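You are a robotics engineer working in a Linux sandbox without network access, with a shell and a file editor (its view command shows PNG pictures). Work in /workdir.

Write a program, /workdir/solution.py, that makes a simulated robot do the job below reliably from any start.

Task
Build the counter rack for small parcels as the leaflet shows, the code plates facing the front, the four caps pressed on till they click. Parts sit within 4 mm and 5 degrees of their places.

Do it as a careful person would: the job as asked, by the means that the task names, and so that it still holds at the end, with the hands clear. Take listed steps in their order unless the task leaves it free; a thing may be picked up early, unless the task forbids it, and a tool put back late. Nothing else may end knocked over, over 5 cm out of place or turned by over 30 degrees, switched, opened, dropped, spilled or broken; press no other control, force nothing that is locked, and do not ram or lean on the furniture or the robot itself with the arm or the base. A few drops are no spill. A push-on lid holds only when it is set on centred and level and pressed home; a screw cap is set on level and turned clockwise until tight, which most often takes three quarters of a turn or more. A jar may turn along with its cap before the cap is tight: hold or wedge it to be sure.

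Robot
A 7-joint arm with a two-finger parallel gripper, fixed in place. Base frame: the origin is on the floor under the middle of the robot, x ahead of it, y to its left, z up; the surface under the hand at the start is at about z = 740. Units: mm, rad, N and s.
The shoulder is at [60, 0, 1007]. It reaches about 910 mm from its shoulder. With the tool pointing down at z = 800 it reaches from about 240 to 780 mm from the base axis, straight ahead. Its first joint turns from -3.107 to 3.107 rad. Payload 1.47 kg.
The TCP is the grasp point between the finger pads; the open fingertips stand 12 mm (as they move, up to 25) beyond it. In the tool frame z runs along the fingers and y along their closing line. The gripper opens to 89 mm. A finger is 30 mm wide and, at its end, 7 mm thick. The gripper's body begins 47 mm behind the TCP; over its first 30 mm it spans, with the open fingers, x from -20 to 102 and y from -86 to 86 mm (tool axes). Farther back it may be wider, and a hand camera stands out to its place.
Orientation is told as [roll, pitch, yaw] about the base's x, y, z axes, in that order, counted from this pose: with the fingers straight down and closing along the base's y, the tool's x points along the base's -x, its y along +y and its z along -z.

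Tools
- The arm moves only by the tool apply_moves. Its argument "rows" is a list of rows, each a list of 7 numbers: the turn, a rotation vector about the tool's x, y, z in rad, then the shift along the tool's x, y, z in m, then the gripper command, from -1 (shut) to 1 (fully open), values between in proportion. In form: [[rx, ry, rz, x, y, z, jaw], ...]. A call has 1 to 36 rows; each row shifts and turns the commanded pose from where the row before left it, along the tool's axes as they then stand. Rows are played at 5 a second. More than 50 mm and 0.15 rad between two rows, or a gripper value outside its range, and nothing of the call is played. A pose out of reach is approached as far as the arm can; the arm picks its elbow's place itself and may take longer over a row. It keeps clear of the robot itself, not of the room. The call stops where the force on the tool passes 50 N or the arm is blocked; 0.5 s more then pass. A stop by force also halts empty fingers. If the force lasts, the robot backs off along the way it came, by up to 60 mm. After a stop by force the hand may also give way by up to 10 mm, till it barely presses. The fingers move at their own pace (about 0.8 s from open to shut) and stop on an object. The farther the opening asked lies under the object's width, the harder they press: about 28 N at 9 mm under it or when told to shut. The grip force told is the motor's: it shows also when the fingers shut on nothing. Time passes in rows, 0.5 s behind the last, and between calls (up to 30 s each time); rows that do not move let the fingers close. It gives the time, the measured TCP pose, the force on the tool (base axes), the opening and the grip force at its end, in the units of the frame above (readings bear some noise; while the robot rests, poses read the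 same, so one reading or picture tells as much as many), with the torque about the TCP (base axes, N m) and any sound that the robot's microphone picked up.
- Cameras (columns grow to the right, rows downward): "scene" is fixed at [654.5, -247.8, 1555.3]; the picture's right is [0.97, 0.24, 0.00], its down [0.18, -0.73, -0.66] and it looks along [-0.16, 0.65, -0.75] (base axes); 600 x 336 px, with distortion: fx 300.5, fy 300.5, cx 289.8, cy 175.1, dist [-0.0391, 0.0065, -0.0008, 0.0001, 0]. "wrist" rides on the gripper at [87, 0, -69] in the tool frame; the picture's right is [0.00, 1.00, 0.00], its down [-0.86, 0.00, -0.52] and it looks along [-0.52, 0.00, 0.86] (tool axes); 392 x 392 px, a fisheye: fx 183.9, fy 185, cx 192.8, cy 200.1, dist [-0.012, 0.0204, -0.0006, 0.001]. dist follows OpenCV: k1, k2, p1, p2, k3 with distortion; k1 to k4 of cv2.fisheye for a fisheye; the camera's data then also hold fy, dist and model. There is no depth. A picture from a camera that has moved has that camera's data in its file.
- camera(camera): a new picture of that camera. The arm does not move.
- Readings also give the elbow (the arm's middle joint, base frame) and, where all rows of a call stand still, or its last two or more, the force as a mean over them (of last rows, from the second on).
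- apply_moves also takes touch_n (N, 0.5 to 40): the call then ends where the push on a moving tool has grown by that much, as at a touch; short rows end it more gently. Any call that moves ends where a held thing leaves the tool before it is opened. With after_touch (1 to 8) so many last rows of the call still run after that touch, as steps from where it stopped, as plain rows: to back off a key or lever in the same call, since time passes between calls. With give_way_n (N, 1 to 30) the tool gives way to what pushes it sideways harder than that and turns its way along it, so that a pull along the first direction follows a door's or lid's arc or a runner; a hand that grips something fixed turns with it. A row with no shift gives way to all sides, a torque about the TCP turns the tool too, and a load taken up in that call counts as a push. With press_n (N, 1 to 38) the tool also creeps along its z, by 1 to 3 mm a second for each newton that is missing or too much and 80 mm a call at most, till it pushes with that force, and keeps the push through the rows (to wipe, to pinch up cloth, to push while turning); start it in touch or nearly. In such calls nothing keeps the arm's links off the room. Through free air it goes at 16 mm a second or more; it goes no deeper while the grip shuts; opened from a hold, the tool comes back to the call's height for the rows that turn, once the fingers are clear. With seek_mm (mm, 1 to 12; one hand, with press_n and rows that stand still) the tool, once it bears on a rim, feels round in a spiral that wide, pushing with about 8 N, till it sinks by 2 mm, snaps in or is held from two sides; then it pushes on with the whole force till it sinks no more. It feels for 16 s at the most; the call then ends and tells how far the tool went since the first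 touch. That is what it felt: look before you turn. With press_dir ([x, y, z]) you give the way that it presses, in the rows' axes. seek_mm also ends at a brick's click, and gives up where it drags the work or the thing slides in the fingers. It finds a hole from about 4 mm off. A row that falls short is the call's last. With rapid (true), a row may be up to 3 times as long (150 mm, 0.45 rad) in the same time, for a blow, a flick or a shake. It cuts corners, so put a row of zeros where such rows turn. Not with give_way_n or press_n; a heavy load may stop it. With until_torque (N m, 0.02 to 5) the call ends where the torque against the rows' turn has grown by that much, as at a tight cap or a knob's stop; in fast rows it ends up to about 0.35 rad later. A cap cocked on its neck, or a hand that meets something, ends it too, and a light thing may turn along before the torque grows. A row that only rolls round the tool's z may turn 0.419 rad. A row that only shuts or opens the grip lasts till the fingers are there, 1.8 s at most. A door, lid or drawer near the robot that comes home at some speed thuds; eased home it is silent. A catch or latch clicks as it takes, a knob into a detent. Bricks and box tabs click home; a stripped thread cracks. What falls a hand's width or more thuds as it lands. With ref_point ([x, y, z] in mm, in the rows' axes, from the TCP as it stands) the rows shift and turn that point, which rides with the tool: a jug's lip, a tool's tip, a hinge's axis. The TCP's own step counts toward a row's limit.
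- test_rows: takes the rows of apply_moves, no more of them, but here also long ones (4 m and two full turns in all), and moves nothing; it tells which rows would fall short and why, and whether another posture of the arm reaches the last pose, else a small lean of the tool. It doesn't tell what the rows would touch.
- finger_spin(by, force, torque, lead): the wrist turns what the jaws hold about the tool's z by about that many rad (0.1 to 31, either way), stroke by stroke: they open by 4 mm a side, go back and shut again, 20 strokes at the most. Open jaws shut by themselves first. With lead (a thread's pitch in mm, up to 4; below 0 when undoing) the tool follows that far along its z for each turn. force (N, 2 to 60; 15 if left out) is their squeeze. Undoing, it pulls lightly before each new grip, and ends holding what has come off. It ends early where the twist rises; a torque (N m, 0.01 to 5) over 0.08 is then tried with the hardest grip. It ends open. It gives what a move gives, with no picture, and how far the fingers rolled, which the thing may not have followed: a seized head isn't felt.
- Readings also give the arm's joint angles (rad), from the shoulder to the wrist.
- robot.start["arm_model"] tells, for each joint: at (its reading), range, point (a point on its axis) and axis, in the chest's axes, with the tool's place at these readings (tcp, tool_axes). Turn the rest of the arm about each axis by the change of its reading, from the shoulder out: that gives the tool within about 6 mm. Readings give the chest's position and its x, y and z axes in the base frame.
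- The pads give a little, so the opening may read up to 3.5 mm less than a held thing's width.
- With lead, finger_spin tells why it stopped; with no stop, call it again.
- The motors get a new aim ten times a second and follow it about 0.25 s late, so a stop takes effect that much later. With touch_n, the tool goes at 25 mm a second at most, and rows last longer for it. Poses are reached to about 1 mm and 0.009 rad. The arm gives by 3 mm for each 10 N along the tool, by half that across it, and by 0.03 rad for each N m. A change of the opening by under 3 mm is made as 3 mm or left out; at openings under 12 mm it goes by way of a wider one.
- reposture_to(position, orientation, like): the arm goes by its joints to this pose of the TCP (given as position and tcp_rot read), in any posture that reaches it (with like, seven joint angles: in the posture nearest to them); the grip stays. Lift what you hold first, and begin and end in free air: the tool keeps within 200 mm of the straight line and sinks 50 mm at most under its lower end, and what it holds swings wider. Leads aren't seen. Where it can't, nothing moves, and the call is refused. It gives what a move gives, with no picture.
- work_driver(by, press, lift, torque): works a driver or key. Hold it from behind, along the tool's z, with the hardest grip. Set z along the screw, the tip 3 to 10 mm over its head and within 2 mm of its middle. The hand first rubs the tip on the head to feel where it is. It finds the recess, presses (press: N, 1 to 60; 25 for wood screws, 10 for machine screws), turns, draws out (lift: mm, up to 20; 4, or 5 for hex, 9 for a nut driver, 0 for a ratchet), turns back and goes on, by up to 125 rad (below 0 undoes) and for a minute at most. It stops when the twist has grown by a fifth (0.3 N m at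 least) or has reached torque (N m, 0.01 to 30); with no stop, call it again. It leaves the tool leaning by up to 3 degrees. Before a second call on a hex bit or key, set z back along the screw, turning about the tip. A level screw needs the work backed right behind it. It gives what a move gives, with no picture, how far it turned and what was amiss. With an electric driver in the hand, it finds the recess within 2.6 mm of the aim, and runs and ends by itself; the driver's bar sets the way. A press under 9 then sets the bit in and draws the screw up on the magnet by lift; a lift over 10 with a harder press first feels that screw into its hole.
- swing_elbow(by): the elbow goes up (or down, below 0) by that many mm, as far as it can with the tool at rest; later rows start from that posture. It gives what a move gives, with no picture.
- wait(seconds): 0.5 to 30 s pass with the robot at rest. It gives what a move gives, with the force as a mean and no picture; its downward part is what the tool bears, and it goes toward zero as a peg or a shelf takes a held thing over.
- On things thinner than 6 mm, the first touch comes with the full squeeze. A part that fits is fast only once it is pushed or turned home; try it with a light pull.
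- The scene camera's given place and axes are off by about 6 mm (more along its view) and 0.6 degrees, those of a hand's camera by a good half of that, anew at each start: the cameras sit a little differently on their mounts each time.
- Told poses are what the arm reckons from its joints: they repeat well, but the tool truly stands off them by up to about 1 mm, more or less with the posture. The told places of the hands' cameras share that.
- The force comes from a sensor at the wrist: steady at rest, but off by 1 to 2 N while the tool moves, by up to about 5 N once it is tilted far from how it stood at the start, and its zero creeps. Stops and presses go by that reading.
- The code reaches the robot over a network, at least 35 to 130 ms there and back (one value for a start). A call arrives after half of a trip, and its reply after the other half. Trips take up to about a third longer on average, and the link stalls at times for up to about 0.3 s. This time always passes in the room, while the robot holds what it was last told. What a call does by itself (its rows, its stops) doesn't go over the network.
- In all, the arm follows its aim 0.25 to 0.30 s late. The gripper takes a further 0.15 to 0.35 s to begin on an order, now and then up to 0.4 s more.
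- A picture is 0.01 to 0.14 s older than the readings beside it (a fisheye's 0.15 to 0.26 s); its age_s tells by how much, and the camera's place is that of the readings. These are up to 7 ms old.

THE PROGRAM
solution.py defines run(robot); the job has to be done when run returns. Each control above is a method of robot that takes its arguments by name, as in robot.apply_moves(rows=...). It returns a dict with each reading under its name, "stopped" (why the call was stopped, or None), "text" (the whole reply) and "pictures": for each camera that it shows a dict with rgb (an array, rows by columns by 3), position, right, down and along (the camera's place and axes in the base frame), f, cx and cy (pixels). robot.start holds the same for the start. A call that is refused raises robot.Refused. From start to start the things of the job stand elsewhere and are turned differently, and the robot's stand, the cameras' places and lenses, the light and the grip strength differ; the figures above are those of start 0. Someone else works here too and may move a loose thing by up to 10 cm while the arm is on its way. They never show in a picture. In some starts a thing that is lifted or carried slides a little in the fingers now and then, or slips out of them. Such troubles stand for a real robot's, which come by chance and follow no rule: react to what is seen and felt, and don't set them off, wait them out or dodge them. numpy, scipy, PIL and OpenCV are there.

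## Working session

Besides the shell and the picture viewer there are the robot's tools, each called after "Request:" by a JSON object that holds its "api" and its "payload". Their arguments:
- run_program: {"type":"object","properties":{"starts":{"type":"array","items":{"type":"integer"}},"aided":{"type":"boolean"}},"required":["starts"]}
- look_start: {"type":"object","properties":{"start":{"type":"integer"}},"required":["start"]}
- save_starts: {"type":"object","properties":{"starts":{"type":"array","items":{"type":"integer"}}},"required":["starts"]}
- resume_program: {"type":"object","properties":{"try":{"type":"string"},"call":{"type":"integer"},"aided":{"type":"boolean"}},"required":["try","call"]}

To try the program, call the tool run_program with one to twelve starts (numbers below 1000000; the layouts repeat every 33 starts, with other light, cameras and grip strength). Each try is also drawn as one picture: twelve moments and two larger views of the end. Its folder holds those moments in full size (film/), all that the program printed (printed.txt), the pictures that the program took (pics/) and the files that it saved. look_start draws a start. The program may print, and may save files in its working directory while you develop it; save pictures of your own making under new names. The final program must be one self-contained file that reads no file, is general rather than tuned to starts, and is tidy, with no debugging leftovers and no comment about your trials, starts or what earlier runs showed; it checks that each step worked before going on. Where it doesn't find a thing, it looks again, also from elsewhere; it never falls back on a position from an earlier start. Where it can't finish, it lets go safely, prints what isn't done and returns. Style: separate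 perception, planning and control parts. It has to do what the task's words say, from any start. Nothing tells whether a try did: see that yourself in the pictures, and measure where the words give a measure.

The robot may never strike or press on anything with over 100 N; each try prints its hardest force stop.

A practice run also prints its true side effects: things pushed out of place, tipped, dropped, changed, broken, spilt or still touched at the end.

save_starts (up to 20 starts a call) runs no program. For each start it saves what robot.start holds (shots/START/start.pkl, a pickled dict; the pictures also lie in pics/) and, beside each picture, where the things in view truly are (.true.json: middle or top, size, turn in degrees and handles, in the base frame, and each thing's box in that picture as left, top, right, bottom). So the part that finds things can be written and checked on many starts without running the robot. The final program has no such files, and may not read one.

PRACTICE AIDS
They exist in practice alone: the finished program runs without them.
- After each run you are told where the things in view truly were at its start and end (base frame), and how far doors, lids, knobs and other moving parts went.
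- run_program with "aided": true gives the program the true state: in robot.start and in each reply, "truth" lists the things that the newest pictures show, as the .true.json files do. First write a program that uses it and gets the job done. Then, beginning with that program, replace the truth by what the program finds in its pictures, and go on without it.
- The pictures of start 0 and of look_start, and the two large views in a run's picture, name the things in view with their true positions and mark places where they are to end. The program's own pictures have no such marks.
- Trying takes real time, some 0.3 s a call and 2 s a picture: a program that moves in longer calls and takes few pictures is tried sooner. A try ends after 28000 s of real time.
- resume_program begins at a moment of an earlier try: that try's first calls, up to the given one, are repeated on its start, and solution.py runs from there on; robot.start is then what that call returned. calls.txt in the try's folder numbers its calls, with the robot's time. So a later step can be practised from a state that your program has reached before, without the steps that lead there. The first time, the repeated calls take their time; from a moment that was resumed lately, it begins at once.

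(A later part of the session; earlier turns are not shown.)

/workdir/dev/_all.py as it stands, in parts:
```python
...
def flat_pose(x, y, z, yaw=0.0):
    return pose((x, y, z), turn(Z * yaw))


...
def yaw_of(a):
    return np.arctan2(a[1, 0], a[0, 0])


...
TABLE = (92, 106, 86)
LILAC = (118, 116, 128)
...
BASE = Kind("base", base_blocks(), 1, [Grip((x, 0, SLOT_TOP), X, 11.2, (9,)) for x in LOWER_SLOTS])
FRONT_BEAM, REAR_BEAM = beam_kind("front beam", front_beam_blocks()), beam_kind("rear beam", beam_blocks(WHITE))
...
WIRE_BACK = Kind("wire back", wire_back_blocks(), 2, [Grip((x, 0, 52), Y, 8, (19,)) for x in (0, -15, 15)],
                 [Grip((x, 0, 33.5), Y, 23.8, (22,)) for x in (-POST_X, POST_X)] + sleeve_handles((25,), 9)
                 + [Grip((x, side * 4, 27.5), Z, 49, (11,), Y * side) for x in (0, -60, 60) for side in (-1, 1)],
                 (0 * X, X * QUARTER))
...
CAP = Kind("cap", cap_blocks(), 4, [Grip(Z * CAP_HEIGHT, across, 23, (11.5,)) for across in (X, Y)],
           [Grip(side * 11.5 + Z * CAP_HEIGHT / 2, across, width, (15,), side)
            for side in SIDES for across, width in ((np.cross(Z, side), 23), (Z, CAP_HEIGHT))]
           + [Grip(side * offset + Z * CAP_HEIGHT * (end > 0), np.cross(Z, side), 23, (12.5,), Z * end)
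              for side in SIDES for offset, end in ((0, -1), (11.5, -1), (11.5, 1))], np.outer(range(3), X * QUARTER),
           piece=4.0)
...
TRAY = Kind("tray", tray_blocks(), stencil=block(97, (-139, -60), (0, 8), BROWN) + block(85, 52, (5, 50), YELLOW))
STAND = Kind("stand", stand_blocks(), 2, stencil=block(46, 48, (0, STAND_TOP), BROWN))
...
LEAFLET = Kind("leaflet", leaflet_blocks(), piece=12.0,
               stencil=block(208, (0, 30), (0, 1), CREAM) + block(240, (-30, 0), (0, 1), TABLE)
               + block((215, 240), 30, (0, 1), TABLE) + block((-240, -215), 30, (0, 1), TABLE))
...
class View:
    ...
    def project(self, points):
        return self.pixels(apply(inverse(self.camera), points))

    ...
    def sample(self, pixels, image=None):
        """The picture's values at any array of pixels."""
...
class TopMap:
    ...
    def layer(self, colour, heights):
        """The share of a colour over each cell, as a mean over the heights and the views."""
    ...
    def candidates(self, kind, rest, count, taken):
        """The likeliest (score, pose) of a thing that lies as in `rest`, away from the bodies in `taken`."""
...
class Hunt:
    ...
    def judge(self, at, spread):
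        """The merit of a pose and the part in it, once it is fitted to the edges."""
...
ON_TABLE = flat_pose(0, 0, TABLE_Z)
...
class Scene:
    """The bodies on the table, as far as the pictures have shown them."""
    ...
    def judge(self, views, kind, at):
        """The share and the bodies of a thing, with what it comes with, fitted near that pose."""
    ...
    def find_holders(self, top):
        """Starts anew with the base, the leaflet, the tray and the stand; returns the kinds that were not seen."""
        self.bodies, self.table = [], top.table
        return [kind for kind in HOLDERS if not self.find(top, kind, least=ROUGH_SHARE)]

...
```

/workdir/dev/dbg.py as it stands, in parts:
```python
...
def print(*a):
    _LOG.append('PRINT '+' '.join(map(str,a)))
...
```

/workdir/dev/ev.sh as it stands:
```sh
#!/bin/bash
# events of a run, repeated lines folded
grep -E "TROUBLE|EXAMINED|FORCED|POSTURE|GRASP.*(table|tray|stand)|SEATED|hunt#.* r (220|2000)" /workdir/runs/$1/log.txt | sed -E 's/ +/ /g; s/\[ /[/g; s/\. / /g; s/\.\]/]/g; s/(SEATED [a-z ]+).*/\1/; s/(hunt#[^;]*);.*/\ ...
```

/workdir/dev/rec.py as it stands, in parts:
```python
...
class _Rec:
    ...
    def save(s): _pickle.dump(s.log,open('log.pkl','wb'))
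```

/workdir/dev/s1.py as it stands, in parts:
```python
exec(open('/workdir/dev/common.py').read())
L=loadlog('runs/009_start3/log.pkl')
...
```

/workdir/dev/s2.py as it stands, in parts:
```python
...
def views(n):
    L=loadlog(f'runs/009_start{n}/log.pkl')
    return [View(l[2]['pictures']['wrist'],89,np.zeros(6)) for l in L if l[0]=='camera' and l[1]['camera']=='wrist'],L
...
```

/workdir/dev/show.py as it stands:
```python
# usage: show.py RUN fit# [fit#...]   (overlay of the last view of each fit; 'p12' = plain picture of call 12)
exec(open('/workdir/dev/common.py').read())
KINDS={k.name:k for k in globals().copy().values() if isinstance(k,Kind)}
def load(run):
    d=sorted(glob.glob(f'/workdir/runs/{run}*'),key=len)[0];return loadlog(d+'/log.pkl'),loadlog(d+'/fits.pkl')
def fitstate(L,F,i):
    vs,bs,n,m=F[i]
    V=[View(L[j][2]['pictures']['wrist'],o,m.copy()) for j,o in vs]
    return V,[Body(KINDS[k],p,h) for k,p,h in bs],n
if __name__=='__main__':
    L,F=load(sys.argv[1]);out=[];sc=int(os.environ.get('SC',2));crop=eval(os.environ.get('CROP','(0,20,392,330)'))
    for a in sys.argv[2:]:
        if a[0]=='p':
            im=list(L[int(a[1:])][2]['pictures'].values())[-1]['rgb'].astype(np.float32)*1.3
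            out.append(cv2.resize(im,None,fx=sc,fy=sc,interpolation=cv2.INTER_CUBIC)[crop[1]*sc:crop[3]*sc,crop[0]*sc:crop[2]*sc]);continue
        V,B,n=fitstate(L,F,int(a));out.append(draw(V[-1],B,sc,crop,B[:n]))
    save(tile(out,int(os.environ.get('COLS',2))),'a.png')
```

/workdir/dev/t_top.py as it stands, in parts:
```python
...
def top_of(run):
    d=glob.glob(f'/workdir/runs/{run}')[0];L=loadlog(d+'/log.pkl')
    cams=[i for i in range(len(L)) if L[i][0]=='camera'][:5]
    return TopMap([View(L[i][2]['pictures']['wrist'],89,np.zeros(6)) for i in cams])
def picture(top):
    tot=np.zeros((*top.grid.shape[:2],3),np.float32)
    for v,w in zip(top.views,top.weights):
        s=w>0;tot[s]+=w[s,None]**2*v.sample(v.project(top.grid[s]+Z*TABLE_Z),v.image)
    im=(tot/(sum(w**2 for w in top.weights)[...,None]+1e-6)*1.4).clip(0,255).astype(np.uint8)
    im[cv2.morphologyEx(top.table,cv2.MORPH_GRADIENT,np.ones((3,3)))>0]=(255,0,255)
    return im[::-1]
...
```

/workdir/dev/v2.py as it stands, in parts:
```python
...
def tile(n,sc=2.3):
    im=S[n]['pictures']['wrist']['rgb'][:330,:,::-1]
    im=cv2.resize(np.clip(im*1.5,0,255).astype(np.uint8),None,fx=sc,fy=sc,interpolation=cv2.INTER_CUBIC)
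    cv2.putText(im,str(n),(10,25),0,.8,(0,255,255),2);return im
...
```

```bash
cd /workdir; cat src/40_search.py; cat dev/t_top.py; ls runs/036_start47/pics | head -12
```

```text
# ======================================================================================
# Perception: the search for things on the table by their colour and outline
# ======================================================================================

PALETTE = (TABLE, LILAC, WHITE, RED, BLUE, YELLOW, GREEN, PURPLE, BROWN, CREAM, DARK)
MAP_CORNER, MAP_SIZE = np.array([-150.0, -750.0]), np.array([1200.0, 1800.0])


def map_at(cells, points):
    """The values that a map of the whole area, of any fineness, has under the points."""
    rows, columns = cells.shape
    steps = np.rint((points[..., :2] - MAP_CORNER) * (columns / MAP_SIZE[0])).astype(int)
    return cells[steps[..., 1].clip(0, rows - 1), steps[..., 0].clip(0, columns - 1)]


def colour_shares(image):
    """How much each pixel looks like each colour of the palette, with the table as the grey card."""
    green = (image[..., 1] > 1.1 * image[..., ::2].max(-1)) & (image[..., 1] > 45)
    if green.sum() > 2000:
        image = image * np.array(TABLE, np.float32) / np.median(image[green], axis=0)
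    palette = np.array(PALETTE, np.float32)
    square, along = (image ** 2).sum(-1, keepdims=True), image @ palette.T
    darkest = np.where([colour in (RED, BLUE, YELLOW, BROWN, DARK) for colour in PALETTE], 0.45, 0.7)
    lightest = np.where([colour in (RED, BLUE, YELLOW, GREEN, PURPLE) for colour in PALETTE], 1.7, 1.25)
    scale = np.clip(along / (palette ** 2).sum(1), darkest.astype(np.float32), lightest.astype(np.float32))
    miss = (square - 2 * scale * along + scale ** 2 * (palette ** 2).sum(1)) / (square + 900)
    likeness = (1 + miss / 0.05 ** 2) ** -3
    return likeness / (likeness.sum(-1, keepdims=True) + 1e-3)


class TopMap:
    """Several views laid out as the table seen from above."""

    CELL = 4.0

    def __init__(self, views, table=None):
        self.views = views
        columns, rows = (np.arange(0, size, self.CELL) for size in MAP_SIZE)
        self.grid = np.stack(np.meshgrid(columns, rows, [0.0]), -1)[:, :, 0] + np.r_[MAP_CORNER, 0]
        self.shares = [colour_shares(view.image) for view in views]
        self.weights = [self.weight_of(view) for view in views]
        self.table = self.find_table() if table is None else table

    def weight_of(self, view):
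        points = self.grid[::3, ::3] + Z * (TABLE_Z + 15)
        hidden = view.render([view.hand], points.reshape(-1, 3))[2].reshape(points.shape[:2]) >= 0
        clear = cv2.erode((view.shows(view.project(points)) & ~hidden).astype(np.float32), np.ones((3, 3)))
        weight = clear * (400 / np.linalg.norm(points - view.camera[:3, 3], axis=-1)) ** 4
        return cv2.resize(weight.astype(np.float32), self.grid.shape[1::-1])

    def layer(self, colour, heights):
        """The share of a colour over each cell, as a mean over the heights and the views."""
        total = np.zeros(self.grid.shape[:2], np.float32)
        for view, shares, weight in zip(self.views, self.shares, self.weights):
            image, seen = shares[..., PALETTE.index(WHITE if colour == STEEL else colour)].copy(), weight > 0
            for height in heights:
                total[seen] += weight[seen] * view.sample(view.project(self.grid[seen] + Z * height), image)
        return total / (len(heights) * (sum(self.weights) + 0.01))

    def find_table(self):
        """The cells of the table: a rectangle round its colour, square to the longest side of that colour's hull."""
        green = cv2.morphologyEx((self.layer(TABLE, [TABLE_Z]) > 0.65).astype(np.uint8), cv2.MORPH_OPEN, np.ones((4, 4)))
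        patches = cv2.connectedComponents(cv2.dilate(green, np.ones((13, 13))))[1] * green
        green = patches == np.bincount(patches[green > 0], minlength=1).argmax()
        hull = cv2.approxPolyDP(cv2.convexHull(self.grid[green][:, :2].astype(np.float32)), 10, True)[:, 0] @ [1, 1j]
        side = max(hull - np.roll(hull, 1), key=abs)
        table = np.ones(green.shape, np.uint8)
        for angle in np.angle([side, side * 1j]):
            steps = np.rint(self.grid @ turn(Z * angle)[:, 0] / (2 * self.CELL)).astype(int)
            counts = np.bincount(steps[green] - steps.min())
            full = np.flatnonzero(counts >= 0.2 * counts.max()) + steps.min()
            table &= (steps >= full[0]) & (steps <= full[-1])
        return table

    def footprint(self, corners, origin, size):
        """The share of each cell that lies under the blocks, in a grid of that origin and size."""
        fine = np.zeros(4 * np.array(size), np.uint8)
        for points in corners:
            pixels = np.rint((points[:, :2] - origin) * 4 / self.CELL + 1.5).astype(np.int32)
            cv2.fillConvexPoly(fine, cv2.convexHull(pixels), 1)
        return cv2.resize(fine.astype(np.float32), size[::-1], interpolation=cv2.INTER_AREA)

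    def kernel(self, corners, rim):
        """Positive on the blocks' footprint and negative on a rim round it."""
        half = int(np.linalg.norm(corners[..., :2], axis=-1).max() / self.CELL) + 5
        inside = self.footprint(corners, -half * self.CELL, (2 * half + 1,) * 2)
        ring = cv2.dilate(inside, np.ones((9, 9))) - cv2.dilate(inside, np.ones((3, 3)))
        return inside / inside.sum() - rim * ring / ring.sum()

    def candidates(self, kind, rest, count, taken):
        """The likeliest (score, pose) of a thing that lies as in `rest`, away from the bodies in `taken`."""
        free = self.table.astype(np.float32)
        for body in taken:
            free *= 1 - self.footprint(apply(body.pose, body.shape.corners), MAP_CORNER, free.shape)
        colours = sorted({colour for _, colour in kind.stencil})
        groups = [apply(rest, [corners for corners, own in kind.stencil if own == colour]) for colour in colours]
        radius = max(np.linalg.norm(corners[..., :2], axis=-1).max() for corners in groups)
        yaws = np.arange(0, 2 * np.pi if len(colours) > 1 else np.pi, min(0.26, 8 / radius))
        scores = np.zeros((len(yaws), *free.shape), np.float32)
        for colour, corners in zip(colours, groups):
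            low, high = corners[..., 2].min(), corners[..., 2].max()
            layer = self.layer(colour, low + (high - low) * np.array([0.15, 0.5, 0.85])) * free / len(colours)
            for score, yaw in zip(scores, yaws):
                kernel = self.kernel(corners @ turn(Z * yaw).T, rim=len(colours) == 1)
                score += cv2.filter2D(layer, -1, kernel, borderType=cv2.BORDER_CONSTANT)
        best, found = scores.max(0), []
        while len(found) < count and best.max() > 0.1:
            row, column = np.unravel_index(best.argmax(), best.shape)
            x, y, _ = self.grid[row, column]
            found.append((best[row, column], flat_pose(x, y, 0, yaws[scores[:, row, column].argmax()]) @ rest))
            cv2.circle(best, (int(column), int(row)), int(np.clip(0.3 * radius, 20, 40) / self.CELL), 0, -1)
        return found


exec(open('/workdir/dev/show.py').read().split("if __name__")[0])
def top_of(run):
    d=glob.glob(f'/workdir/runs/{run}')[0];L=loadlog(d+'/log.pkl')
    cams=[i for i in range(len(L)) if L[i][0]=='camera'][:5]
    return TopMap([View(L[i][2]['pictures']['wrist'],89,np.zeros(6)) for i in cams])
def picture(top):
    tot=np.zeros((*top.grid.shape[:2],3),np.float32)
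    for v,w in zip(top.views,top.weights):
        s=w>0;tot[s]+=w[s,None]**2*v.sample(v.project(top.grid[s]+Z*TABLE_Z),v.image)
    im=(tot/(sum(w**2 for w in top.weights)[...,None]+1e-6)*1.4).clip(0,255).astype(np.uint8)
    im[cv2.morphologyEx(top.table,cv2.MORPH_GRADIENT,np.ones((3,3)))>0]=(255,0,255)
    return im[::-1]
if __name__=='__main__':
    save(tile([cv2.resize(picture(top_of(r))[:400],None,fx=.6,fy=.6,interpolation=cv2.INTER_AREA) for r in sys.argv[1:]],8),'a.png')
000_scene.json
000_scene.png
000_wrist.json
000_wrist.png
004_wrist.json
004_wrist.png
006_wrist.json
006_wrist.png
009_wrist.json
009_wrist.png
011_wrist.json
011_wrist.png
```

```bash
cd /workdir; cat src/30_camera.py; sed -n 1,94p src/35_fit.py
```

```text
# ======================================================================================
# Perception: cameras and the fit of shapes to the edges in their pictures
# ======================================================================================

CAMERA_MOUNT = pose((86.8, 0.0, -69.3), turn(np.array([-0.4262, -0.4262, 1.5290])))
LUMA = np.array([0.299, 0.587, 0.114], np.float32)
SIDE_SHADE = 0.55
FISHEYE_RADIUS = 190.0
PIXEL_NOISE = 0.5
ARM_SLACK = np.repeat([0.35, 0.0005], 3)
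MOUNT_SPREAD = np.repeat([3.5, 0.007], 3)


class View:
    """One picture of the wrist camera, with that camera and the hand as they then stood."""

    def __init__(self, picture, opening, mount):
        self.image = picture["rgb"].astype(np.float32)
        self.focus = np.array([picture["f"], picture["fy"]])
        self.centre = np.array([picture["cx"], picture["cy"]])
        self.distortion = np.array(picture["dist"], float)
        axes = np.array([picture["right"], picture["down"], picture["along"]]).T
        self.told = pose(picture["position"], Rotation.from_matrix(axes).as_matrix())
        self.tool = self.told @ inverse(CAMERA_MOUNT)
        self.mount = mount
        self.slack = np.zeros(6)
        self.hand = Body(None, np.eye(4), True, hand_shape(round(opening)))

    @property
    def camera(self):
        return nudged(self.told, self.mount + self.slack)

    def place(self, body):
        """The body's pose as the camera has it; what is held shares the slack of the arm."""
        if not body.held:
            return body.pose
        return self.camera @ inverse(nudged(self.told, self.mount)) @ self.tool @ body.pose

    def bent(self, angle):
        """How far from the picture's middle the fisheye shows an angle off its axis, in focal lengths."""
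        square, k = np.minimum(angle, 1.3) ** 2, self.distortion
        return angle * (1 + square * (k[0] + square * (k[1] + square * (k[2] + square * k[3]))))

    def pixels(self, local):
        """Pixels of points given in the camera's own frame."""
        radius = np.hypot(local[..., 0], local[..., 1]) + 1e-9
        return local[..., :2] * (self.bent(np.arctan2(radius, local[..., 2])) / radius)[..., None] * self.focus + self.centre

    def project(self, points):
        return self.pixels(apply(inverse(self.camera), points))

    def rays(self, pixels):
        """The lines of sight of the pixels, in the base frame."""
        flat, angles = (pixels - self.centre) / self.focus, np.linspace(0, 1.7, 200)
        angle = np.interp(np.linalg.norm(flat, axis=-1, keepdims=True), self.bent(angles), angles)
        return np.concatenate([unit(flat) * np.sin(angle), np.cos(angle)], -1) @ self.camera[:3, :3].T

    def shows(self, pixels, margin=3.0):
        inside = ((pixels > margin) & (pixels < np.array(self.image.shape[1::-1]) - 1 - margin)).all(-1)
        return inside & (np.linalg.norm(pixels - self.centre, axis=-1) < FISHEYE_RADIUS - margin)

    def sample(self, pixels, image=None):
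        """The picture's values at any array of pixels."""
        image = self.image if image is None else image
        flat = pixels.reshape(-1, 2).astype(np.float32)
        count = len(flat)
        grid = np.resize(flat, (count // 1024 + 1, 1024, 2))
        values = cv2.remap(image, grid, None, cv2.INTER_LINEAR, borderMode=cv2.BORDER_REPLICATE)
        return values.reshape(-1, *image.shape[2:])[:count].reshape(*pixels.shape[:-1], *image.shape[2:])

    def render(self, bodies, points):
        """Depth, expected colour and owner (-1: table) along the lines of sight to the points."""
        eye = self.camera[:3, 3]
        directions = unit(points - eye)
        depth = (TABLE_Z - eye[2]) / np.minimum(directions[:, 2], -1e-3)
        colour, owner = np.tile(np.array(TABLE, float), (len(points), 1)), np.full(len(points), -1)
        for index, body in enumerate(bodies):
            at = self.place(body)
            origin, rays = apply(inverse(at), eye), directions @ at[:3, :3]
            reach, blocks, faces = body.shape.cast(origin, rays)
            hit = reach < depth
            upward = (body.shape.normals[blocks[hit], faces[hit]] @ at[2, :3]).clip(-0.3, 1)
            shade = SIDE_SHADE + (1 - SIDE_SHADE) * upward
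            shade[body.shape.in_hole(origin + rays[hit] * reach[hit, None])] *= 0.3
            colour[hit] = body.shape.colours[blocks[hit]] * shade[:, None]
            depth[hit], owner[hit] = reach[hit], index
        return depth, colour, owner


class Outline:
    """The pieces of a body's edges that a view should show, with the change of colour over each.

    Bright steel mirrors its surroundings, so that the change over its edges is not known and left at zero.
    """

    def __init__(self, view, body, scene):
        self.view, self.body = view, body
        at, eye = view.place(body), view.camera[:3, 3]
        points, spans = body.shape.edge_points, body.shape.edge_spans
        world, along = apply(at, points), spans @ at[:3, :3].T
        length = np.linalg.norm(view.project(world + along / 2) - view.project(world - along / 2), axis=1)
        keep = view.shows(view.project(world)) & (length > 0.8)
        points, spans, world, along, length = (a[keep] for a in (points, spans, world, along, length))
        across = unit(np.cross(along, world - eye))
        distance = np.linalg.norm(world - eye, axis=1)
        bodies = [body] + [b for b in scene if b is not body] + [view.hand]
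        sides = [world + across * (distance * angle)[:, None] for angle in (-3e-4, 3e-4, -5e-3, 5e-3)]
        depth, colour, owner = (a.reshape(4, len(points), *a.shape[1:])
                                for a in view.render(bodies, np.concatenate(sides)))
        keep = ((owner[:2] == 0) & (np.abs(depth[:2] - distance) < 1.0)).any(0)
        keep &= (owner != len(bodies) - 1).all(0)
        shadow = np.where(depth[:2] > distance + 3, 0.8, 1.0)[..., None]
        near, far = colour[:2] * shadow, colour[2:] * shadow
        change = (near[1] - near[0] + far[1] - far[0]) / (near.sum(0) + far.sum(0) + 40) * 2
        mirror = (body.shape.colours == STEEL).all() & ~body.shape.in_hole(points, 0.1)
        change[mirror] = 0
        contrast = np.where(mirror, 0.4, np.linalg.norm(change, axis=1))
        keep &= contrast > 0.2
        self.points, self.spans = points[keep], spans[keep]
        self.across = across[keep] @ at[:3, :3]
        self.change = change[keep]
        self.weight = np.minimum(contrast[keep], 0.7) / 0.7 * np.minimum(length[keep], 6) / 6

    def __len__(self):
        return len(self.points)

    def locate(self):
        """Pixels of the pieces, with their spans and normals in the picture."""
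        to_camera = inverse(self.view.camera) @ self.view.place(self.body)
        middle, ahead, aside = (self.view.pixels(apply(to_camera, self.points + step))
                                for step in (0, self.spans * 0.01, self.across * 0.1))
        span = (ahead - middle) * 100
        normal = unit(span[:, ::-1] * [1, -1])
        return middle, span, normal * np.sign(((aside - middle) * normal).sum(1))[:, None]

    def responses(self, window):
        """How well the picture matches each piece at offsets across it (in half pixels).

        Brightness places an edge sharply; where the two sides differ in hue, the hue tells if it is the right one.
        """
        middle, span, normal = self.locate()
        steps = np.arange(-int(2 * window) - 4, int(2 * window) + 5) / 2
        pixels = (middle[:, None, None] + normal[:, None, None] * steps[:, None, None]
                  + span[:, None, None] * np.array([-0.3, -0.1, 0.1, 0.3])[:, None])
        profile = self.view.sample(pixels).mean(2)
        light = profile @ LUMA
        slope = 1.7 * (light[:, 4:-2] - light[:, 2:-4]) / (light.mean(1, keepdims=True) + 12)
        hue = self.change - self.change.mean(1, keepdims=True)
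        tint = np.linalg.norm(hue, axis=1, keepdims=True) + 1e-6
        jump = 2 * (profile[:, 6:] - profile[:, :-6]) / (profile[:, 6:] + profile[:, :-6] + 20)
        jump = (jump * hue[:, None]).sum(-1) / tint
        by_hue = (jump / (0.4 * tint)).clip(0, 1) * (np.abs(slope) + jump / 4)
        by_light = np.where(self.change.any(1)[:, None], slope * np.sign(self.change @ LUMA)[:, None], np.abs(slope))
        response = by_light + (by_hue - by_light) * ((tint - 0.2) / 0.15).clip(0, 1)
        return steps[3:-3], response * self.view.shows(pixels[:, 3:-3, 0], 0), middle, normal

    def match(self, window):
        """Finds the picture's edge next to each piece."""
        steps, response, middle, self.normal = self.responses(window)
        before, here, after = response[:, :-2], response[:, 1:-1], response[:, 2:]
        peaks = np.where((here >= before) & (here > after), here.clip(0, None), 0)
        best = (np.sqrt(peaks) * np.exp(-0.7 * (steps[1:-1] / window) ** 2)).argmax(1)
        rows = np.arange(len(self))
        a, b, c = before[rows, best], here[rows, best], after[rows, best]
        self.offset = steps[1:-1][best] + (0.25 * (c - a) / np.maximum(2 * b - a - c, 1e-6)).clip(-0.3, 0.3)
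        self.strength = ((peaks[rows, best] - 0.03) / 0.1).clip(0, 1)
        self.found = middle + self.normal * self.offset[:, None]

    def linearise(self):
        """Misses in pixels, and their slopes for a twist of the body and of the camera."""
        to_camera = inverse(self.view.camera) @ self.view.place(self.body)
        local = apply(to_camera, self.points)
        here = self.view.pixels(local)
        slope = np.stack([((self.view.pixels(local + axis * 0.01) - here) * self.normal).sum(1)
                          for axis in np.eye(3)], 1) * 100
        own = slope @ to_camera[:3, :3]
        return (((here - self.found) * self.normal).sum(1), np.c_[own, np.cross(self.points, own)],
                -np.c_[slope, np.cross(local, slope)])

    def agreement(self):
        """Weight of the pieces that lie on an edge of the picture, and of all pieces."""
        self.match(1.5)
        return (self.weight * self.strength * np.exp(-(self.offset / 0.9) ** 4)).sum(), self.weight.sum()

class Freedom:
    """How far some bodies, as one, may be from where they are thought to be: six spreads about a pivot in the first."""

    def __init__(self, bodies, spread, pivot=np.eye(4)):
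        self.bodies, self.spread = bodies, np.array(spread, float)
        self.frame, self.twist = bodies[0].pose @ pivot, np.zeros(6)
        self.pivots = {body: inverse(body.pose) @ self.frame for body in bodies}

    def chain(self, body):
        """The matrix that turns a twist at the pivot into a twist of that body."""
        rotation, position = self.pivots[body][:3, :3], self.pivots[body][:3, 3]
        return np.block([[rotation, np.cross(position, rotation.T).T], [0 * rotation, rotation]])

    def move(self, step):
        self.twist = self.twist + step
        for body, pivot in self.pivots.items():
            body.pose = nudged(self.frame, self.twist) @ inverse(pivot)

    def outlines(self, view, scene):
        scene = self.bodies + [body for body in scene if body not in self.pivots]
        return [outline for outline in (Outline(view, body, scene) for body in self.bodies) if len(outline)]


def sweep(views, scene, freedom):
    """Tries a grid of poses over the body's freest axes and keeps the one that meets most edges."""
    window, tables, slopes, weights = 16, [], [], []
    for view in views:
        for outline in freedom.outlines(view, scene):
            outline.match(1.5)
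            slopes.append(outline.linearise()[1] @ freedom.chain(outline.body))
            tables.append((outline.responses(window)[1] / 0.12).clip(0, 1))
            weights.append(outline.weight)
    if not tables:
        return
    table, slope, weight = (np.concatenate(a).astype(np.float32) for a in (tables, slopes, weights))
    motion = np.sqrt(weight @ slope ** 2 / weight.sum()) * 2.5 * freedom.spread
    finest = max(9, int(np.cbrt(1e7 / len(table)) / 2))
    counts = np.where(motion >= np.sort(motion)[-3], np.minimum(np.floor(motion / 0.6), finest), 0).astype(int)
    shares = np.stack(np.meshgrid(*(np.arange(-n, n + 1) / max(n, 1) for n in counts)), -1).reshape(-1, 6)
    twists = (shares * 2.5 * freedom.spread).astype(np.float32)
    blur = max(0.8, 0.9 * (motion / np.maximum(counts, 1))[counts > 0].max(initial=0))
    table = cv2.GaussianBlur(table * weight[:, None], (0, 0), blur, sigmaY=0.01)
    table[:, [0, -1]] = 0
    columns = np.rint(2 * twists @ slope.T + table.shape[1] // 2).astype(np.int32).clip(0, table.shape[1] - 1)
    scores = table[np.arange(len(table)), columns].sum(1)
    freedom.move(twists[(scores - 0.2 * (shares ** 2).sum(1)).argmax()])


def fit(views, scene, freedoms, mount_spread=1e-6, windows=(3.0, 2.0, 1.5)):
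    """Moves the bodies, and the camera within its slack, until their edges lie on the pictures' edges.

    Returns, for each freedom, the share of its edges that the pictures confirm.
    """
    first_view = 6 * len(freedoms)
    spread = np.concatenate([f.spread for f in freedoms] + [ARM_SLACK] * len(views) + [np.zeros(6) + mount_spread])
    mount, start = views[0].mount, views[0].mount.copy()
    for window in windows:
        outlines = [(i, k, outline) for i, freedom in enumerate(freedoms) for k, view in enumerate(views)
                    for outline in freedom.outlines(view, scene)]
        for _ in range(3):
            state = np.concatenate([f.twist for f in freedoms] + [v.slack for v in views] + [mount - start])
            normal, pull = np.eye(len(spread)), -state / spread
            for i, k, outline in outlines:
                outline.match(window)
                miss, by_body, by_camera = outline.linearise()
                slope = np.c_[by_body @ freedoms[i].chain(outline.body), by_camera * (not outline.body.held), by_camera]
                index = np.r_[6 * i:6 * i + 6, first_view + 6 * k:first_view + 6 * k + 6, -6:0]
                slope *= spread[index]
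                weight = outline.weight * outline.strength / (1 + (miss / (0.35 * window)) ** 2) ** 2 / PIXEL_NOISE ** 2
                normal[np.ix_(index, index)] += slope.T @ (slope * weight[:, None])
                pull[index] -= slope.T @ (miss * weight)
            steps = (np.linalg.solve(normal, pull) * spread).reshape(-1, 6)
            for freedom, step in zip(freedoms, steps):
                freedom.move(step)
            for view, step in zip(views, steps[len(freedoms):]):
                view.slack += step
            mount += steps[-1]
    evidence = np.zeros((len(freedoms), 2))
    for i, _, outline in outlines:
        evidence[i] += outline.agreement()
    for view in views:
        view.slack = np.zeros(6)
    return evidence[:, 0] / (evidence[:, 1] + 2)


def refine(views, scene, bodies, spread, pivot=np.eye(4)):
    """Fits some bodies, as one, from some way off; returns the share of their edges that the pictures confirm."""
    freedom = Freedom(bodies, spread, pivot)
    sweep(views, scene, freedom)
    return fit(views, scene, [freedom])[0]


def calibrate(views, scene, body):
    """Finds how the camera sits on its mount from views of one body on the table."""
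```

```bash
cd /workdir; cat > dev/t_c.py <<'E'
src=open('/workdir/dev/t_top.py').read();exec(src[:src.rindex("if __name__")])
top=top_of('036_start47');sc=Scene();sc.table=top.table
for score,start in top.candidates(BASE,ON_TABLE,3,[]):
    print(score,start[:3,3],np.degrees(yaw_of(start)),[round(sc.judge(top.views,BASE,start@flat_pose(0,0,0,a))[0],2) for a in (0,np.pi)])
lay=(top.layer(LILAC,[745,750])*255).clip(0,255).astype(np.uint8)[::-1]
v=top.views[2];im=v.image
green = (im[..., 1] > 1.1 * im[..., ::2].max(-1)) & (im[..., 1] > 45);print(np.median(im[green],0),TABLE,LILAC,green.sum())
px=v.project(np.array([[471+30,425+0,748],[471-30,425+10,748]]));print(v.sample(px),px)
save(tile([cv2.resize(picture(top)[:392,:300],(392,392)),cv2.resize(np.dstack([lay]*3)[:392],(392,392)),im.astype(np.uint8)],3),'a.png')
E
python dev/t_c.py
```

```text
[52.5 59.  47.5] (92, 106, 86) (118, 116, 128) 186
[[144.75 127.44 125.62]
 [144.04 125.75 123.84]] [[149.38 254.5 ]
 [169.37 271.45]]
```

View /workdir/dev/a.png

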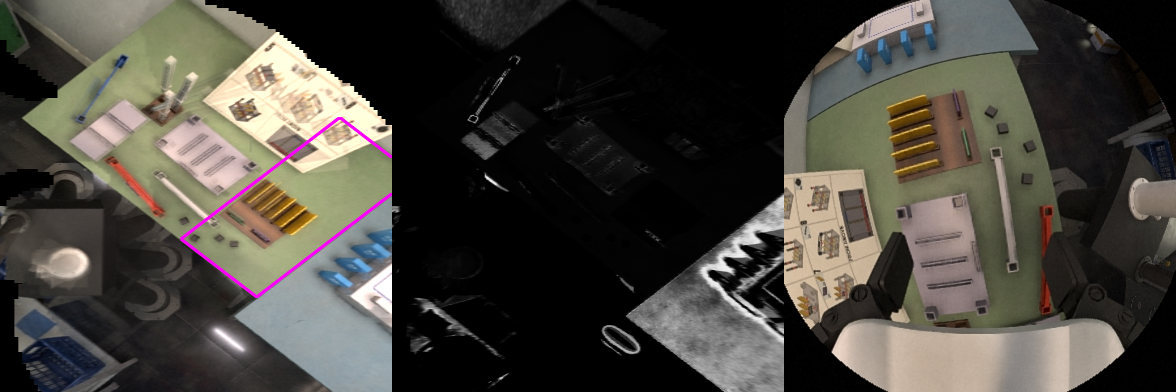

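Request:
{"api": "save_starts", "payload": {"starts": [47,100,101,102,103,104,105,106,107,108,109,110,111,112,113,114,115,116,117,118]}}

```text
shots/47: start.pkl, pics/000_scene.true.json, pics/000_wrist.true.json
shots/100: start.pkl, pics/000_scene.true.json, pics/000_wrist.true.json
shots/101: start.pkl, pics/000_scene.true.json, pics/000_wrist.true.json
shots/102: start.pkl, pics/000_scene.true.json, pics/000_wrist.true.json
shots/103: start.pkl, pics/000_scene.true.json, pics/000_wrist.true.json
shots/104: start.pkl, pics/000_scene.true.json, pics/000_wrist.true.json
shots/105: start.pkl, pics/000_scene.true.json, pics/000_wrist.true.json
shots/106: start.pkl, pics/000_scene.true.json, pics/000_wrist.true.json
shots/107: start.pkl, pics/000_scene.true.json, pics/000_wrist.true.json
shots/108: start.pkl, pics/000_scene.true.json, pics/000_wrist.true.json
shots/109: start.pkl, pics/000_scene.true.json, pics/000_wrist.true.json
shots/110: start.pkl, pics/000_scene.true.json, pics/000_wrist.true.json
shots/111: start.pkl, pics/000_scene.true.json, pics/000_wrist.true.json
shots/112: start.pkl, pics/000_scene.true.json, pics/000_wrist.true.json
shots/113: start.pkl, pics/000_scene.true.json, pics/000_wrist.true.json
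shots/114: start.pkl, pics/000_scene.true.json, pics/000_wrist.true.json
shots/115: start.pkl, pics/000_scene.true.json, pics/000_wrist.true.json
shots/116: start.pkl, pics/000_scene.true.json, pics/000_wrist.true.json
shots/117: start.pkl, pics/000_scene.true.json, pics/000_wrist.true.json
shots/118: start.pkl, pics/000_scene.true.json, pics/000_wrist.true.json
```

Request:
{"api": "save_starts", "payload": {"starts": [119,120,121,122,123,124,125,126,127,128,129,130,131,132,133,134,135,136,137,138]}}

```text
shots/119: start.pkl, pics/000_scene.true.json, pics/000_wrist.true.json
shots/120: start.pkl, pics/000_scene.true.json, pics/000_wrist.true.json
shots/121: start.pkl, pics/000_scene.true.json, pics/000_wrist.true.json
shots/122: start.pkl, pics/000_scene.true.json, pics/000_wrist.true.json
shots/123: start.pkl, pics/000_scene.true.json, pics/000_wrist.true.json
shots/124: start.pkl, pics/000_scene.true.json, pics/000_wrist.true.json
shots/125: start.pkl, pics/000_scene.true.json, pics/000_wrist.true.json
shots/126: start.pkl, pics/000_scene.true.json, pics/000_wrist.true.json
shots/127: start.pkl, pics/000_scene.true.json, pics/000_wrist.true.json
shots/128: start.pkl, pics/000_scene.true.json, pics/000_wrist.true.json
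shots/129: start.pkl, pics/000_scene.true.json, pics/000_wrist.true.json
shots/130: start.pkl, pics/000_scene.true.json, pics/000_wrist.true.json
shots/131: start.pkl, pics/000_scene.true.json, pics/000_wrist.true.json
shots/132: start.pkl, pics/000_scene.true.json, pics/000_wrist.true.json
shots/133: start.pkl, pics/000_scene.true.json, pics/000_wrist.true.json
shots/134: start.pkl, pics/000_scene.true.json, pics/000_wrist.true.json
shots/135: start.pkl, pics/000_scene.true.json, pics/000_wrist.true.json
shots/136: start.pkl, pics/000_scene.true.json, pics/000_wrist.true.json
shots/137: start.pkl, pics/000_scene.true.json, pics/000_wrist.true.json
shots/138: start.pkl, pics/000_scene.true.json, pics/000_wrist.true.json
```

Request:
{"api": "save_starts", "payload": {"starts": [139,140,141,142,143,144,145,146,147,148,149,150,151,152,153,154,155,156,157,158]}}

```text
shots/139: start.pkl, pics/000_scene.true.json, pics/000_wrist.true.json
shots/140: start.pkl, pics/000_scene.true.json, pics/000_wrist.true.json
shots/141: start.pkl, pics/000_scene.true.json, pics/000_wrist.true.json
shots/142: start.pkl, pics/000_scene.true.json, pics/000_wrist.true.json
shots/143: start.pkl, pics/000_scene.true.json, pics/000_wrist.true.json
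shots/144: start.pkl, pics/000_scene.true.json, pics/000_wrist.true.json
shots/145: start.pkl, pics/000_scene.true.json, pics/000_wrist.true.json
shots/146: start.pkl, pics/000_scene.true.json, pics/000_wrist.true.json
shots/147: start.pkl, pics/000_scene.true.json, pics/000_wrist.true.json
shots/148: start.pkl, pics/000_scene.true.json, pics/000_wrist.true.json
shots/149: start.pkl, pics/000_scene.true.json, pics/000_wrist.true.json
shots/150: start.pkl, pics/000_scene.true.json, pics/000_wrist.true.json
shots/151: start.pkl, pics/000_scene.true.json, pics/000_wrist.true.json
shots/152: start.pkl, pics/000_scene.true.json, pics/000_wrist.true.json
shots/153: start.pkl, pics/000_scene.true.json, pics/000_wrist.true.json
shots/154: start.pkl, pics/000_scene.true.json, pics/000_wrist.true.json
shots/155: start.pkl, pics/000_scene.true.json, pics/000_wrist.true.json
shots/156: start.pkl, pics/000_scene.true.json, pics/000_wrist.true.json
shots/157: start.pkl, pics/000_scene.true.json, pics/000_wrist.true.json
shots/158: start.pkl, pics/000_scene.true.json, pics/000_wrist.true.json
```

```bash
cd /workdir; sed -n 1,148p src/42_hunt.py
```

```text
# ======================================================================================
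# Perception: the search for a part that may lie anyhow
# ======================================================================================

FACES_UP = [turn(vector * QUARTER) for vector in (0 * X, 2 * X, *SIDES)]


def levelled(rotation):
    """The nearest rotation with one face straight up."""
    axis = np.abs(rotation[2]).argmax()
    up = rotation[:, axis] * np.sign(rotation[2, axis])
    return turn(unit(np.cross(up, Z)) * np.arccos(min(up[2], 1))) @ rotation


def likeness(seen, meant):
    """How well a tone passes for another under other light; strong colours and dark pixels vary the most."""
    miss = seen - meant
    square = miss.var(-1) + (0.3 * (np.abs(miss.mean(-1)) - 0.4).clip(0)) ** 2
    return (1 + square / (0.02 + 0.25 * meant.std(-1) + 1.5 * np.exp(-seen.mean(-1))) ** 2) ** -1.5


class Trace:
    """Where a view shows a part's colour that the known bodies do not account for (+1), or another colour (-1)."""

    def __init__(self, view, kind, bodies, table):
        self.view, self.eye = view, view.camera[:3, 3]
        size = view.image.shape[1::-1]
        self.pixels = np.stack(np.meshgrid(*(np.arange(0.5, length, 2) for length in size)), -1)
        rays = view.rays(self.pixels)
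        depth, colour, owner = (a.reshape(*rays.shape[:2], *a.shape[1:])
                                for a in view.render([*bodies, view.hand], self.eye + rays.reshape(-1, 3)))
        beyond = (owner < 0) & (map_at(table, self.eye + rays * depth[..., None]) == 0)
        blind = cv2.dilate((beyond | (owner == len(bodies)) | ~view.shows(self.pixels)).astype(np.uint8), np.ones((7, 7)))

        seen, meant = tone(cv2.GaussianBlur(view.image, (0, 0), 0.7)), tone(colour)
        excess, cast = view.sample(self.pixels, seen) - meant, np.zeros((len(bodies) + 2, 3), np.float32)
        for index in np.unique(owner):
            pixels = (owner == index) & (blind == 0)
            cast[index] = np.median(excess[pixels], axis=0) if pixels.sum() > 600 else cast[-1]
        behind = cv2.resize(meant + cast[owner], size, interpolation=cv2.INTER_NEAREST)
        other = np.max([likeness(seen, np.roll(behind, step, (0, 1))) for step in itertools.product((-2, 0, 2), repeat=2)], 0)
        own, *trim = (likeness(seen, tone(0.85 * np.array(c)) + cast[-1]) for c in dict.fromkeys(c for _, c in kind.shape.blocks))
        other = other.clip(0.1)
        own = np.max([own, *np.minimum(trim, other)], 0) if trim else own

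        trust = np.array([0.4 if body.kind is LEAFLET else 1.0 for body in bodies] + [0, 1])[owner] * (1 - blind)
        trace = (own - other) / (own + other)
        self.layers = np.dstack([np.minimum(trace, trace * cv2.resize(trust, size)) * cv2.resize(1 - blind, size),
                                 cv2.resize(depth, size)]).astype(np.float32)

    def at(self, points):
        """The trace at points in space; nought where they are hidden."""
        trace, depth = np.moveaxis(self.view.sample(self.view.project(points), self.layers), -1, 0)
        return trace * (np.linalg.norm(points - self.eye, axis=-1) < depth + 5)

    def weight(self, points):
        return self.view.shows(self.view.project(points)) / ((points - self.eye) ** 2).sum(-1)

    def spots(self, random, around, radius):
        """Points near a place, along the lines of sight of the stronger traces."""
        trace, depth = self.view.sample(self.pixels, self.layers).reshape(-1, 2).T
        rays, reach = self.view.rays(self.pixels.reshape(-1, 2)[trace > 0.15]), depth[trace > 0.15, None] - np.geomspace(2, 220, 30)
        spots = (self.eye + rays[:, None] * reach[..., None]).reshape(-1, 3)
        return random.permutation(spots[np.linalg.norm((spots - around)[:, :2], axis=1) < radius])[:10000]


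class Hunt:
    """Finds how a part lies: first by the traces that it covers in several views, then by its edges."""

    SEEDS, CLIMBERS, STEPS, ROUNDS, FINALISTS = 4000, 60, 50, 16, 6

    def __init__(self, views, kind, bodies, table):
        self.views, self.kind, self.shape, self.bodies = views, kind, kind.shape, bodies
        self.relief = Relief([body for body in bodies if body.kind is not LEAFLET], 4)
        self.traces = [Trace(view, kind, bodies, table) for view in views]
        self.levers = 1.5 * np.sqrt((self.shape.core ** 2).mean(0) @ (1 - np.eye(3)))
        self.random = np.random.default_rng(0)

    def blend(self, values, points):
        """The mean of one value for each view, the views that are near the points counting most."""
        weights = np.array([trace.weight(points) for trace in self.traces])
        return (np.array(values) * weights).sum(0) / (weights.sum(0) + 2e-6)

    def scores(self, middles, rotations):
        """How much trace the part covers in each pose, less a toll for sinking into the table or floating."""
        points = middles[..., None, :] + self.shape.core @ np.swapaxes(rotations, -1, -2)
        faces, covered = unit(1 / (self.shape.high - self.shape.low)), []
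        for trace in self.traces:
            sight = unit(middles - trace.eye)[..., None, :] @ rotations
            covered.append(trace.at(points).mean(-1) * (np.abs(sight[..., 0, :]) @ faces + 0.5) / 1.5)
        sunk = (TABLE_Z - points[..., 2].min(-1)).clip(0)
        afloat = (self.relief.heights(points).min(-1) - 6).clip(0)
        return self.blend(covered, middles) - 0.03 * sunk - 0.004 * afloat

    def seeds(self, spots):
        """Poses of all sorts that each cover a strong trace."""
        random, count = self.random, self.SEEDS
        odds = self.blend([trace.at(spots) for trace in self.traces], spots).clip(0.01) ** 2
        leans = random.normal(size=(count, 3)) * random.choice([0, 0.3], (count, 1))
        rotations = turn(np.outer(random.uniform(-np.pi, np.pi, count), Z)) @ turn(leans) @ random.choice(FACES_UP, count)
        inner = rotations @ random.choice(self.shape.core, count)[..., None]
        return random.choice(spots, count, p=odds / odds.sum()) - inner[..., 0], rotations

    def distinct(self, middles, rotations, apart, count):
        """The best of the poses, such that no two take up nearly the same room."""
        stretch = (rotations * (self.shape.high - self.shape.low) / 2) @ rotations.swapaxes(1, 2)
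        marks, order, kept = np.c_[middles, stretch.reshape(-1, 9)], np.argsort(-self.scores(middles, rotations)), []
        while len(order) and len(kept) < count:
            kept.append(order[0])
            order = order[np.linalg.norm(marks[order] - marks[order[0]], axis=1) > apart]
        return middles[kept], rotations[kept]

    def climb(self, middles, rotations):
        """Betters each pose by random steps that grow ever smaller."""
        rows = np.arange(len(middles))
        for spread in np.geomspace(10, 0.6, self.ROUNDS):
            steps = self.random.normal(size=(len(rows), self.STEPS, 6)) * spread
            steps *= self.random.random(steps.shape) < 0.45
            steps[:, 0] = 0
            moved = middles[:, None] + (rotations[:, None] @ steps[..., :3, None])[..., 0]
            turned = rotations[:, None] @ turn((steps[..., 3:] / self.levers).reshape(-1, 3)).reshape(len(rows), -1, 3, 3)
            best = self.scores(moved, turned).argmax(1)
            middles, rotations = moved[rows, best], turned[rows, best]
        return middles, rotations

    def judge(self, at, spread):
        """The merit of a pose and the part in it, once it is fitted to the edges."""
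        part = Body(self.kind, at)
        views = nearest_views(self.views, part, 4)
        freedom = Freedom([part], np.r_[1, 1, 1, 1 / self.levers] * spread, pose(self.shape.middle))
        sweep(views, self.bodies, freedom)
        share = fit(views, self.bodies, [freedom], windows=(4.0, 2.5, 1.5))[0]
        return share + self.scores(part.middle, part.pose[:3, :3]), part

    def parts(self, around, radius, likely):
        """The (merit, part) found within a radius of a point or in some likely poses, the best first."""
        starts = [(apply(at, self.shape.middle), at[:3, :3]) for at in likely]
        starts = [start for start in starts if np.linalg.norm((start[0] - around)[:2]) < radius and self.scores(*start) > -0.1]
        spots = np.concatenate([trace.spots(self.random, around, radius) for trace in self.traces])
        if len(spots):
            climbed = self.climb(*self.distinct(*self.seeds(spots), self.shape.size / 6, self.CLIMBERS))
            for middle, rotation in zip(*self.distinct(*climbed, self.shape.size / 10, self.FINALISTS)):
                starts += [(middle, rotation), (middle, levelled(rotation))]
        return sorted((self.judge(pose(*start) @ pose(-self.shape.middle), 2.0) for start in starts),
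                      key=lambda entry: -entry[0])
```

```bash
cd /workdir; cat > dev/t_cast.py <<'E'
exec(open('/workdir/dev/common.py').read())
rows=[];ims=[]
for d in sorted(glob.glob('/workdir/shots/*'),key=lambda d:int(d.split('/')[-1])):
    im=cv2.imread(d+'/pics/000_wrist.png')[...,::-1].astype(np.float32)
    b=cv2.blur(im,(3,3))
    r=b[...,1]**2/(b[...,0]*b[...,2]+1)
    g=(r>1.2)&(r<1.9)&(b[...,1]>45)
    m=np.median(im[g],0)
    old=(im[..., 1] > 1.1 * im[..., ::2].max(-1)) & (im[..., 1] > 45)
    noise=np.median(np.abs(im-b)[g]);
    rows.append((int(d.split('/')[-1]),*m,m[0]/m[2],m[1]**2/m[0]/m[2],g.sum(),old.sum(),noise));ims.append(im)
R=np.array(rows);np.set_printoptions(precision=2,suppress=True,linewidth=200)
for c,n in ((2,'G'),(4,'R/B'),(5,'G2/RB'),(8,'noise')):
    o=R[:,c].argsort();print(n,np.percentile(R[:,c],[0,5,25,50,75,95,100]),R[o[:5],0],R[o[-5:],0])
print(R[(R[:,7]/R[:,6]).argsort()[:8]])
pick=[R[:,c].argsort()[k] for c in (2,4,5,8) for k in (0,-1)]
save(tile([cv2.putText(cv2.resize(ims[i],(300,300)).astype(np.uint8).copy(),str(int(R[i,0])),(2,20),0,.7,(255,255,255)) for i in pick],4),'a.png')
E
python dev/t_cast.py
```

```text
G [ 69.    78.95  89.75  97.5  110.   124.   141.  ] [142.   9. 155.  28. 117.] [ 34. 144. 105. 129. 104.]
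R/B [0.86 0.92 0.99 1.05 1.09 1.16 1.31] [ 1. 11. 10. 37. 27.] [ 13. 104. 128. 107.  47.]
G2/RB [1.3  1.33 1.38 1.41 1.45 1.49 1.51] [131.  25. 104.   8. 127.] [137. 143.  22.  28. 126.]
noise [0.44 0.55 0.67 0.78 1.14 1.44 1.56] [12. 13. 10.  8. 18.] [16. 14.  6. 23. 31.]
[[  128.      96.     100.      75.       1.28     1.39 20054.      17.       0.56]
 [   47.     109.     113.      83.       1.31     1.41 21486.     119.       1.  ]
 [  107.      88.      93.      68.       1.29     1.45 27807.     159.       0.56]
 [  104.     136.     141.     110.       1.24     1.33 18674.     350.       1.33]
 [  131.      96.     103.      85.       1.13     1.3  24629.    3712.       0.67]
 [   10.      68.      84.      77.       0.88     1.35 32041.    7323.       0.44]
 [  101.      98.     108.      86.       1.14     1.38 21477.    8930.       1.  ]
 [  102.     101.     112.      90.       1.12     1.38 22427.   10817.       0.89]]
```

View /workdir/dev/a.png

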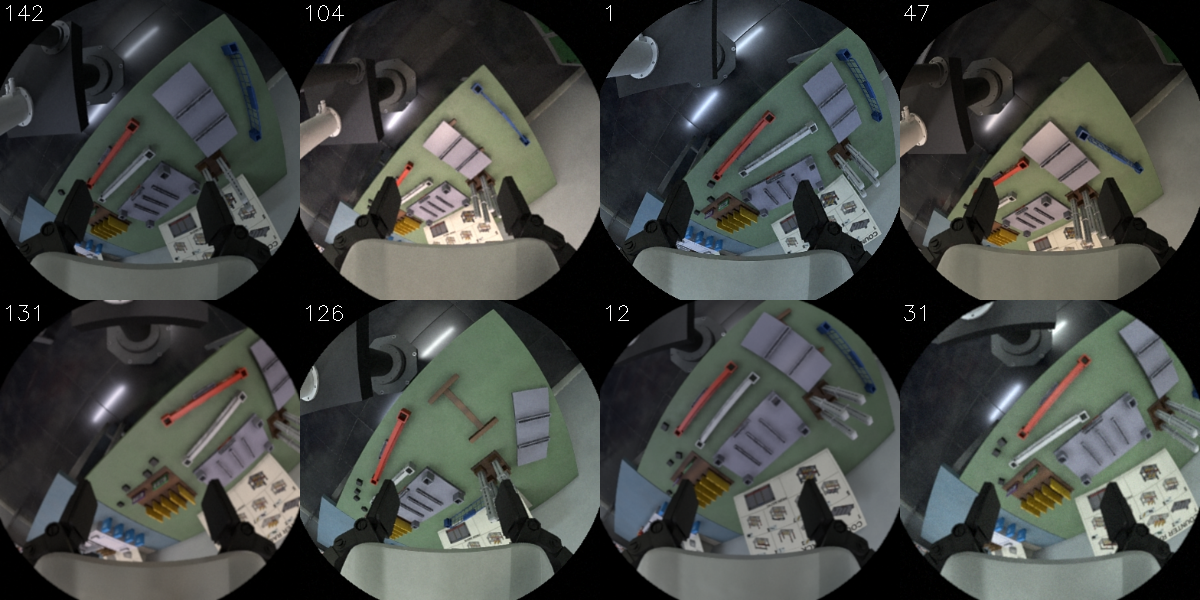

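```bash
cd /workdir; python - <<'E'
import sys; sys.path.insert(0,'/workdir/dev'); from ed import sub
sub('40','''    green = (image[..., 1] > 1.1 * image[..., ::2].max(-1)) & (image[..., 1] > 45)
''','''    greenness = image[..., 1] ** 2 / (image[..., 0] * image[..., 2] + 1)
    green = (greenness > 1.2) & (greenness < 1.9) & (image[..., 1] > 40)
''')
E
cat > dev/t_c.py <<'E'
src=open('/workdir/dev/t_top.py').read();exec(src[:src.rindex("if __name__")])
for r in sys.argv[1:]:
    top=top_of(r);sc=Scene();print(r,sc.find_holders(top),top.table.sum(),[(k.name[:5],round(float(top.candidates(k,ON_TABLE,1,[])[0][0]),2)) for k in (BASE,LEAFLET,TRAY,STAND,FRONT_BEAM,REAR_BEAM,WIRE_BACK,CAP)])
E
python dev/t_c.py 036_start47 036_start1 036_start46 036_start52; X="POSTURE|hunt" W=150 dev/ev.sh 036_start7 380 720 | tail -32
```

```text
036_start47 [] 44246 [('base', 0.53), ('leafl', 0.63), ('tray', 0.67), ('stand', 0.57), ('front', 0.58), ('rear ', 0.6), ('wire ', 0.47), ('cap', 0.79)]
036_start1 [] 43737 [('base', 0.63), ('leafl', 0.77), ('tray', 0.67), ('stand', 0.56), ('front', 0.6), ('rear ', 0.6), ('wire ', 0.55), ('cap', 0.8)]
036_start46 [] 44088 [('base', 0.58), ('leafl', 0.72), ('tray', 0.67), ('stand', 0.57), ('front', 0.58), ('rear ', 0.62), ('wire ', 0.42), ('cap', 0.82)]
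036_start52 [] 45407 [('base', 0.62), ('leafl', 0.74), ('tray', 0.59), ('stand', 0.48), ('front', 0.4), ('rear ', 0.4), ('wire ', 0.42), ('cap', 0.7)]
397 SEATED cap 
416 SEATED cap 
423 TROUBLE the cap did not come between the fingers
442 EXAMINED 1.27 [417 188 748] up[-0 -0 1]
451 FORCED DROP cap [518.6 497.2 995.9]
453 TROUBLE the cap slipped out of the fingers
472 EXAMINED 0.22 [331 548 763] up[0.7 -0.7 -0.2]
481 EXAMINED 0.17 [327 554 763] up[0.4 -0.7 0.7]
498 EXAMINED 0.56 [265 531 756] up[0.4 0.3 -0.9]
506 EXAMINED 0.14 [68 880 753] up[0.7 -0.7 0 ]
506 TROUBLE the cap cannot be gripped where it is
526 EXAMINED 0.53 [356 457 765] up[-0 -0.2 -1 ]
535 EXAMINED 0.73 [266 530 929] up[-0 -0 1]
553 EXAMINED 0.48 [370 433 758] up[0.6 0.8 0.3]
593 TROUBLE the cap does not go into its place
637 TROUBLE the cap does not go into its place
669 TROUBLE the cap was put by
690 EXAMINED 1.21 [552 47 748] up[-0 -0.1 1 ]
709 SEATED cap 
```

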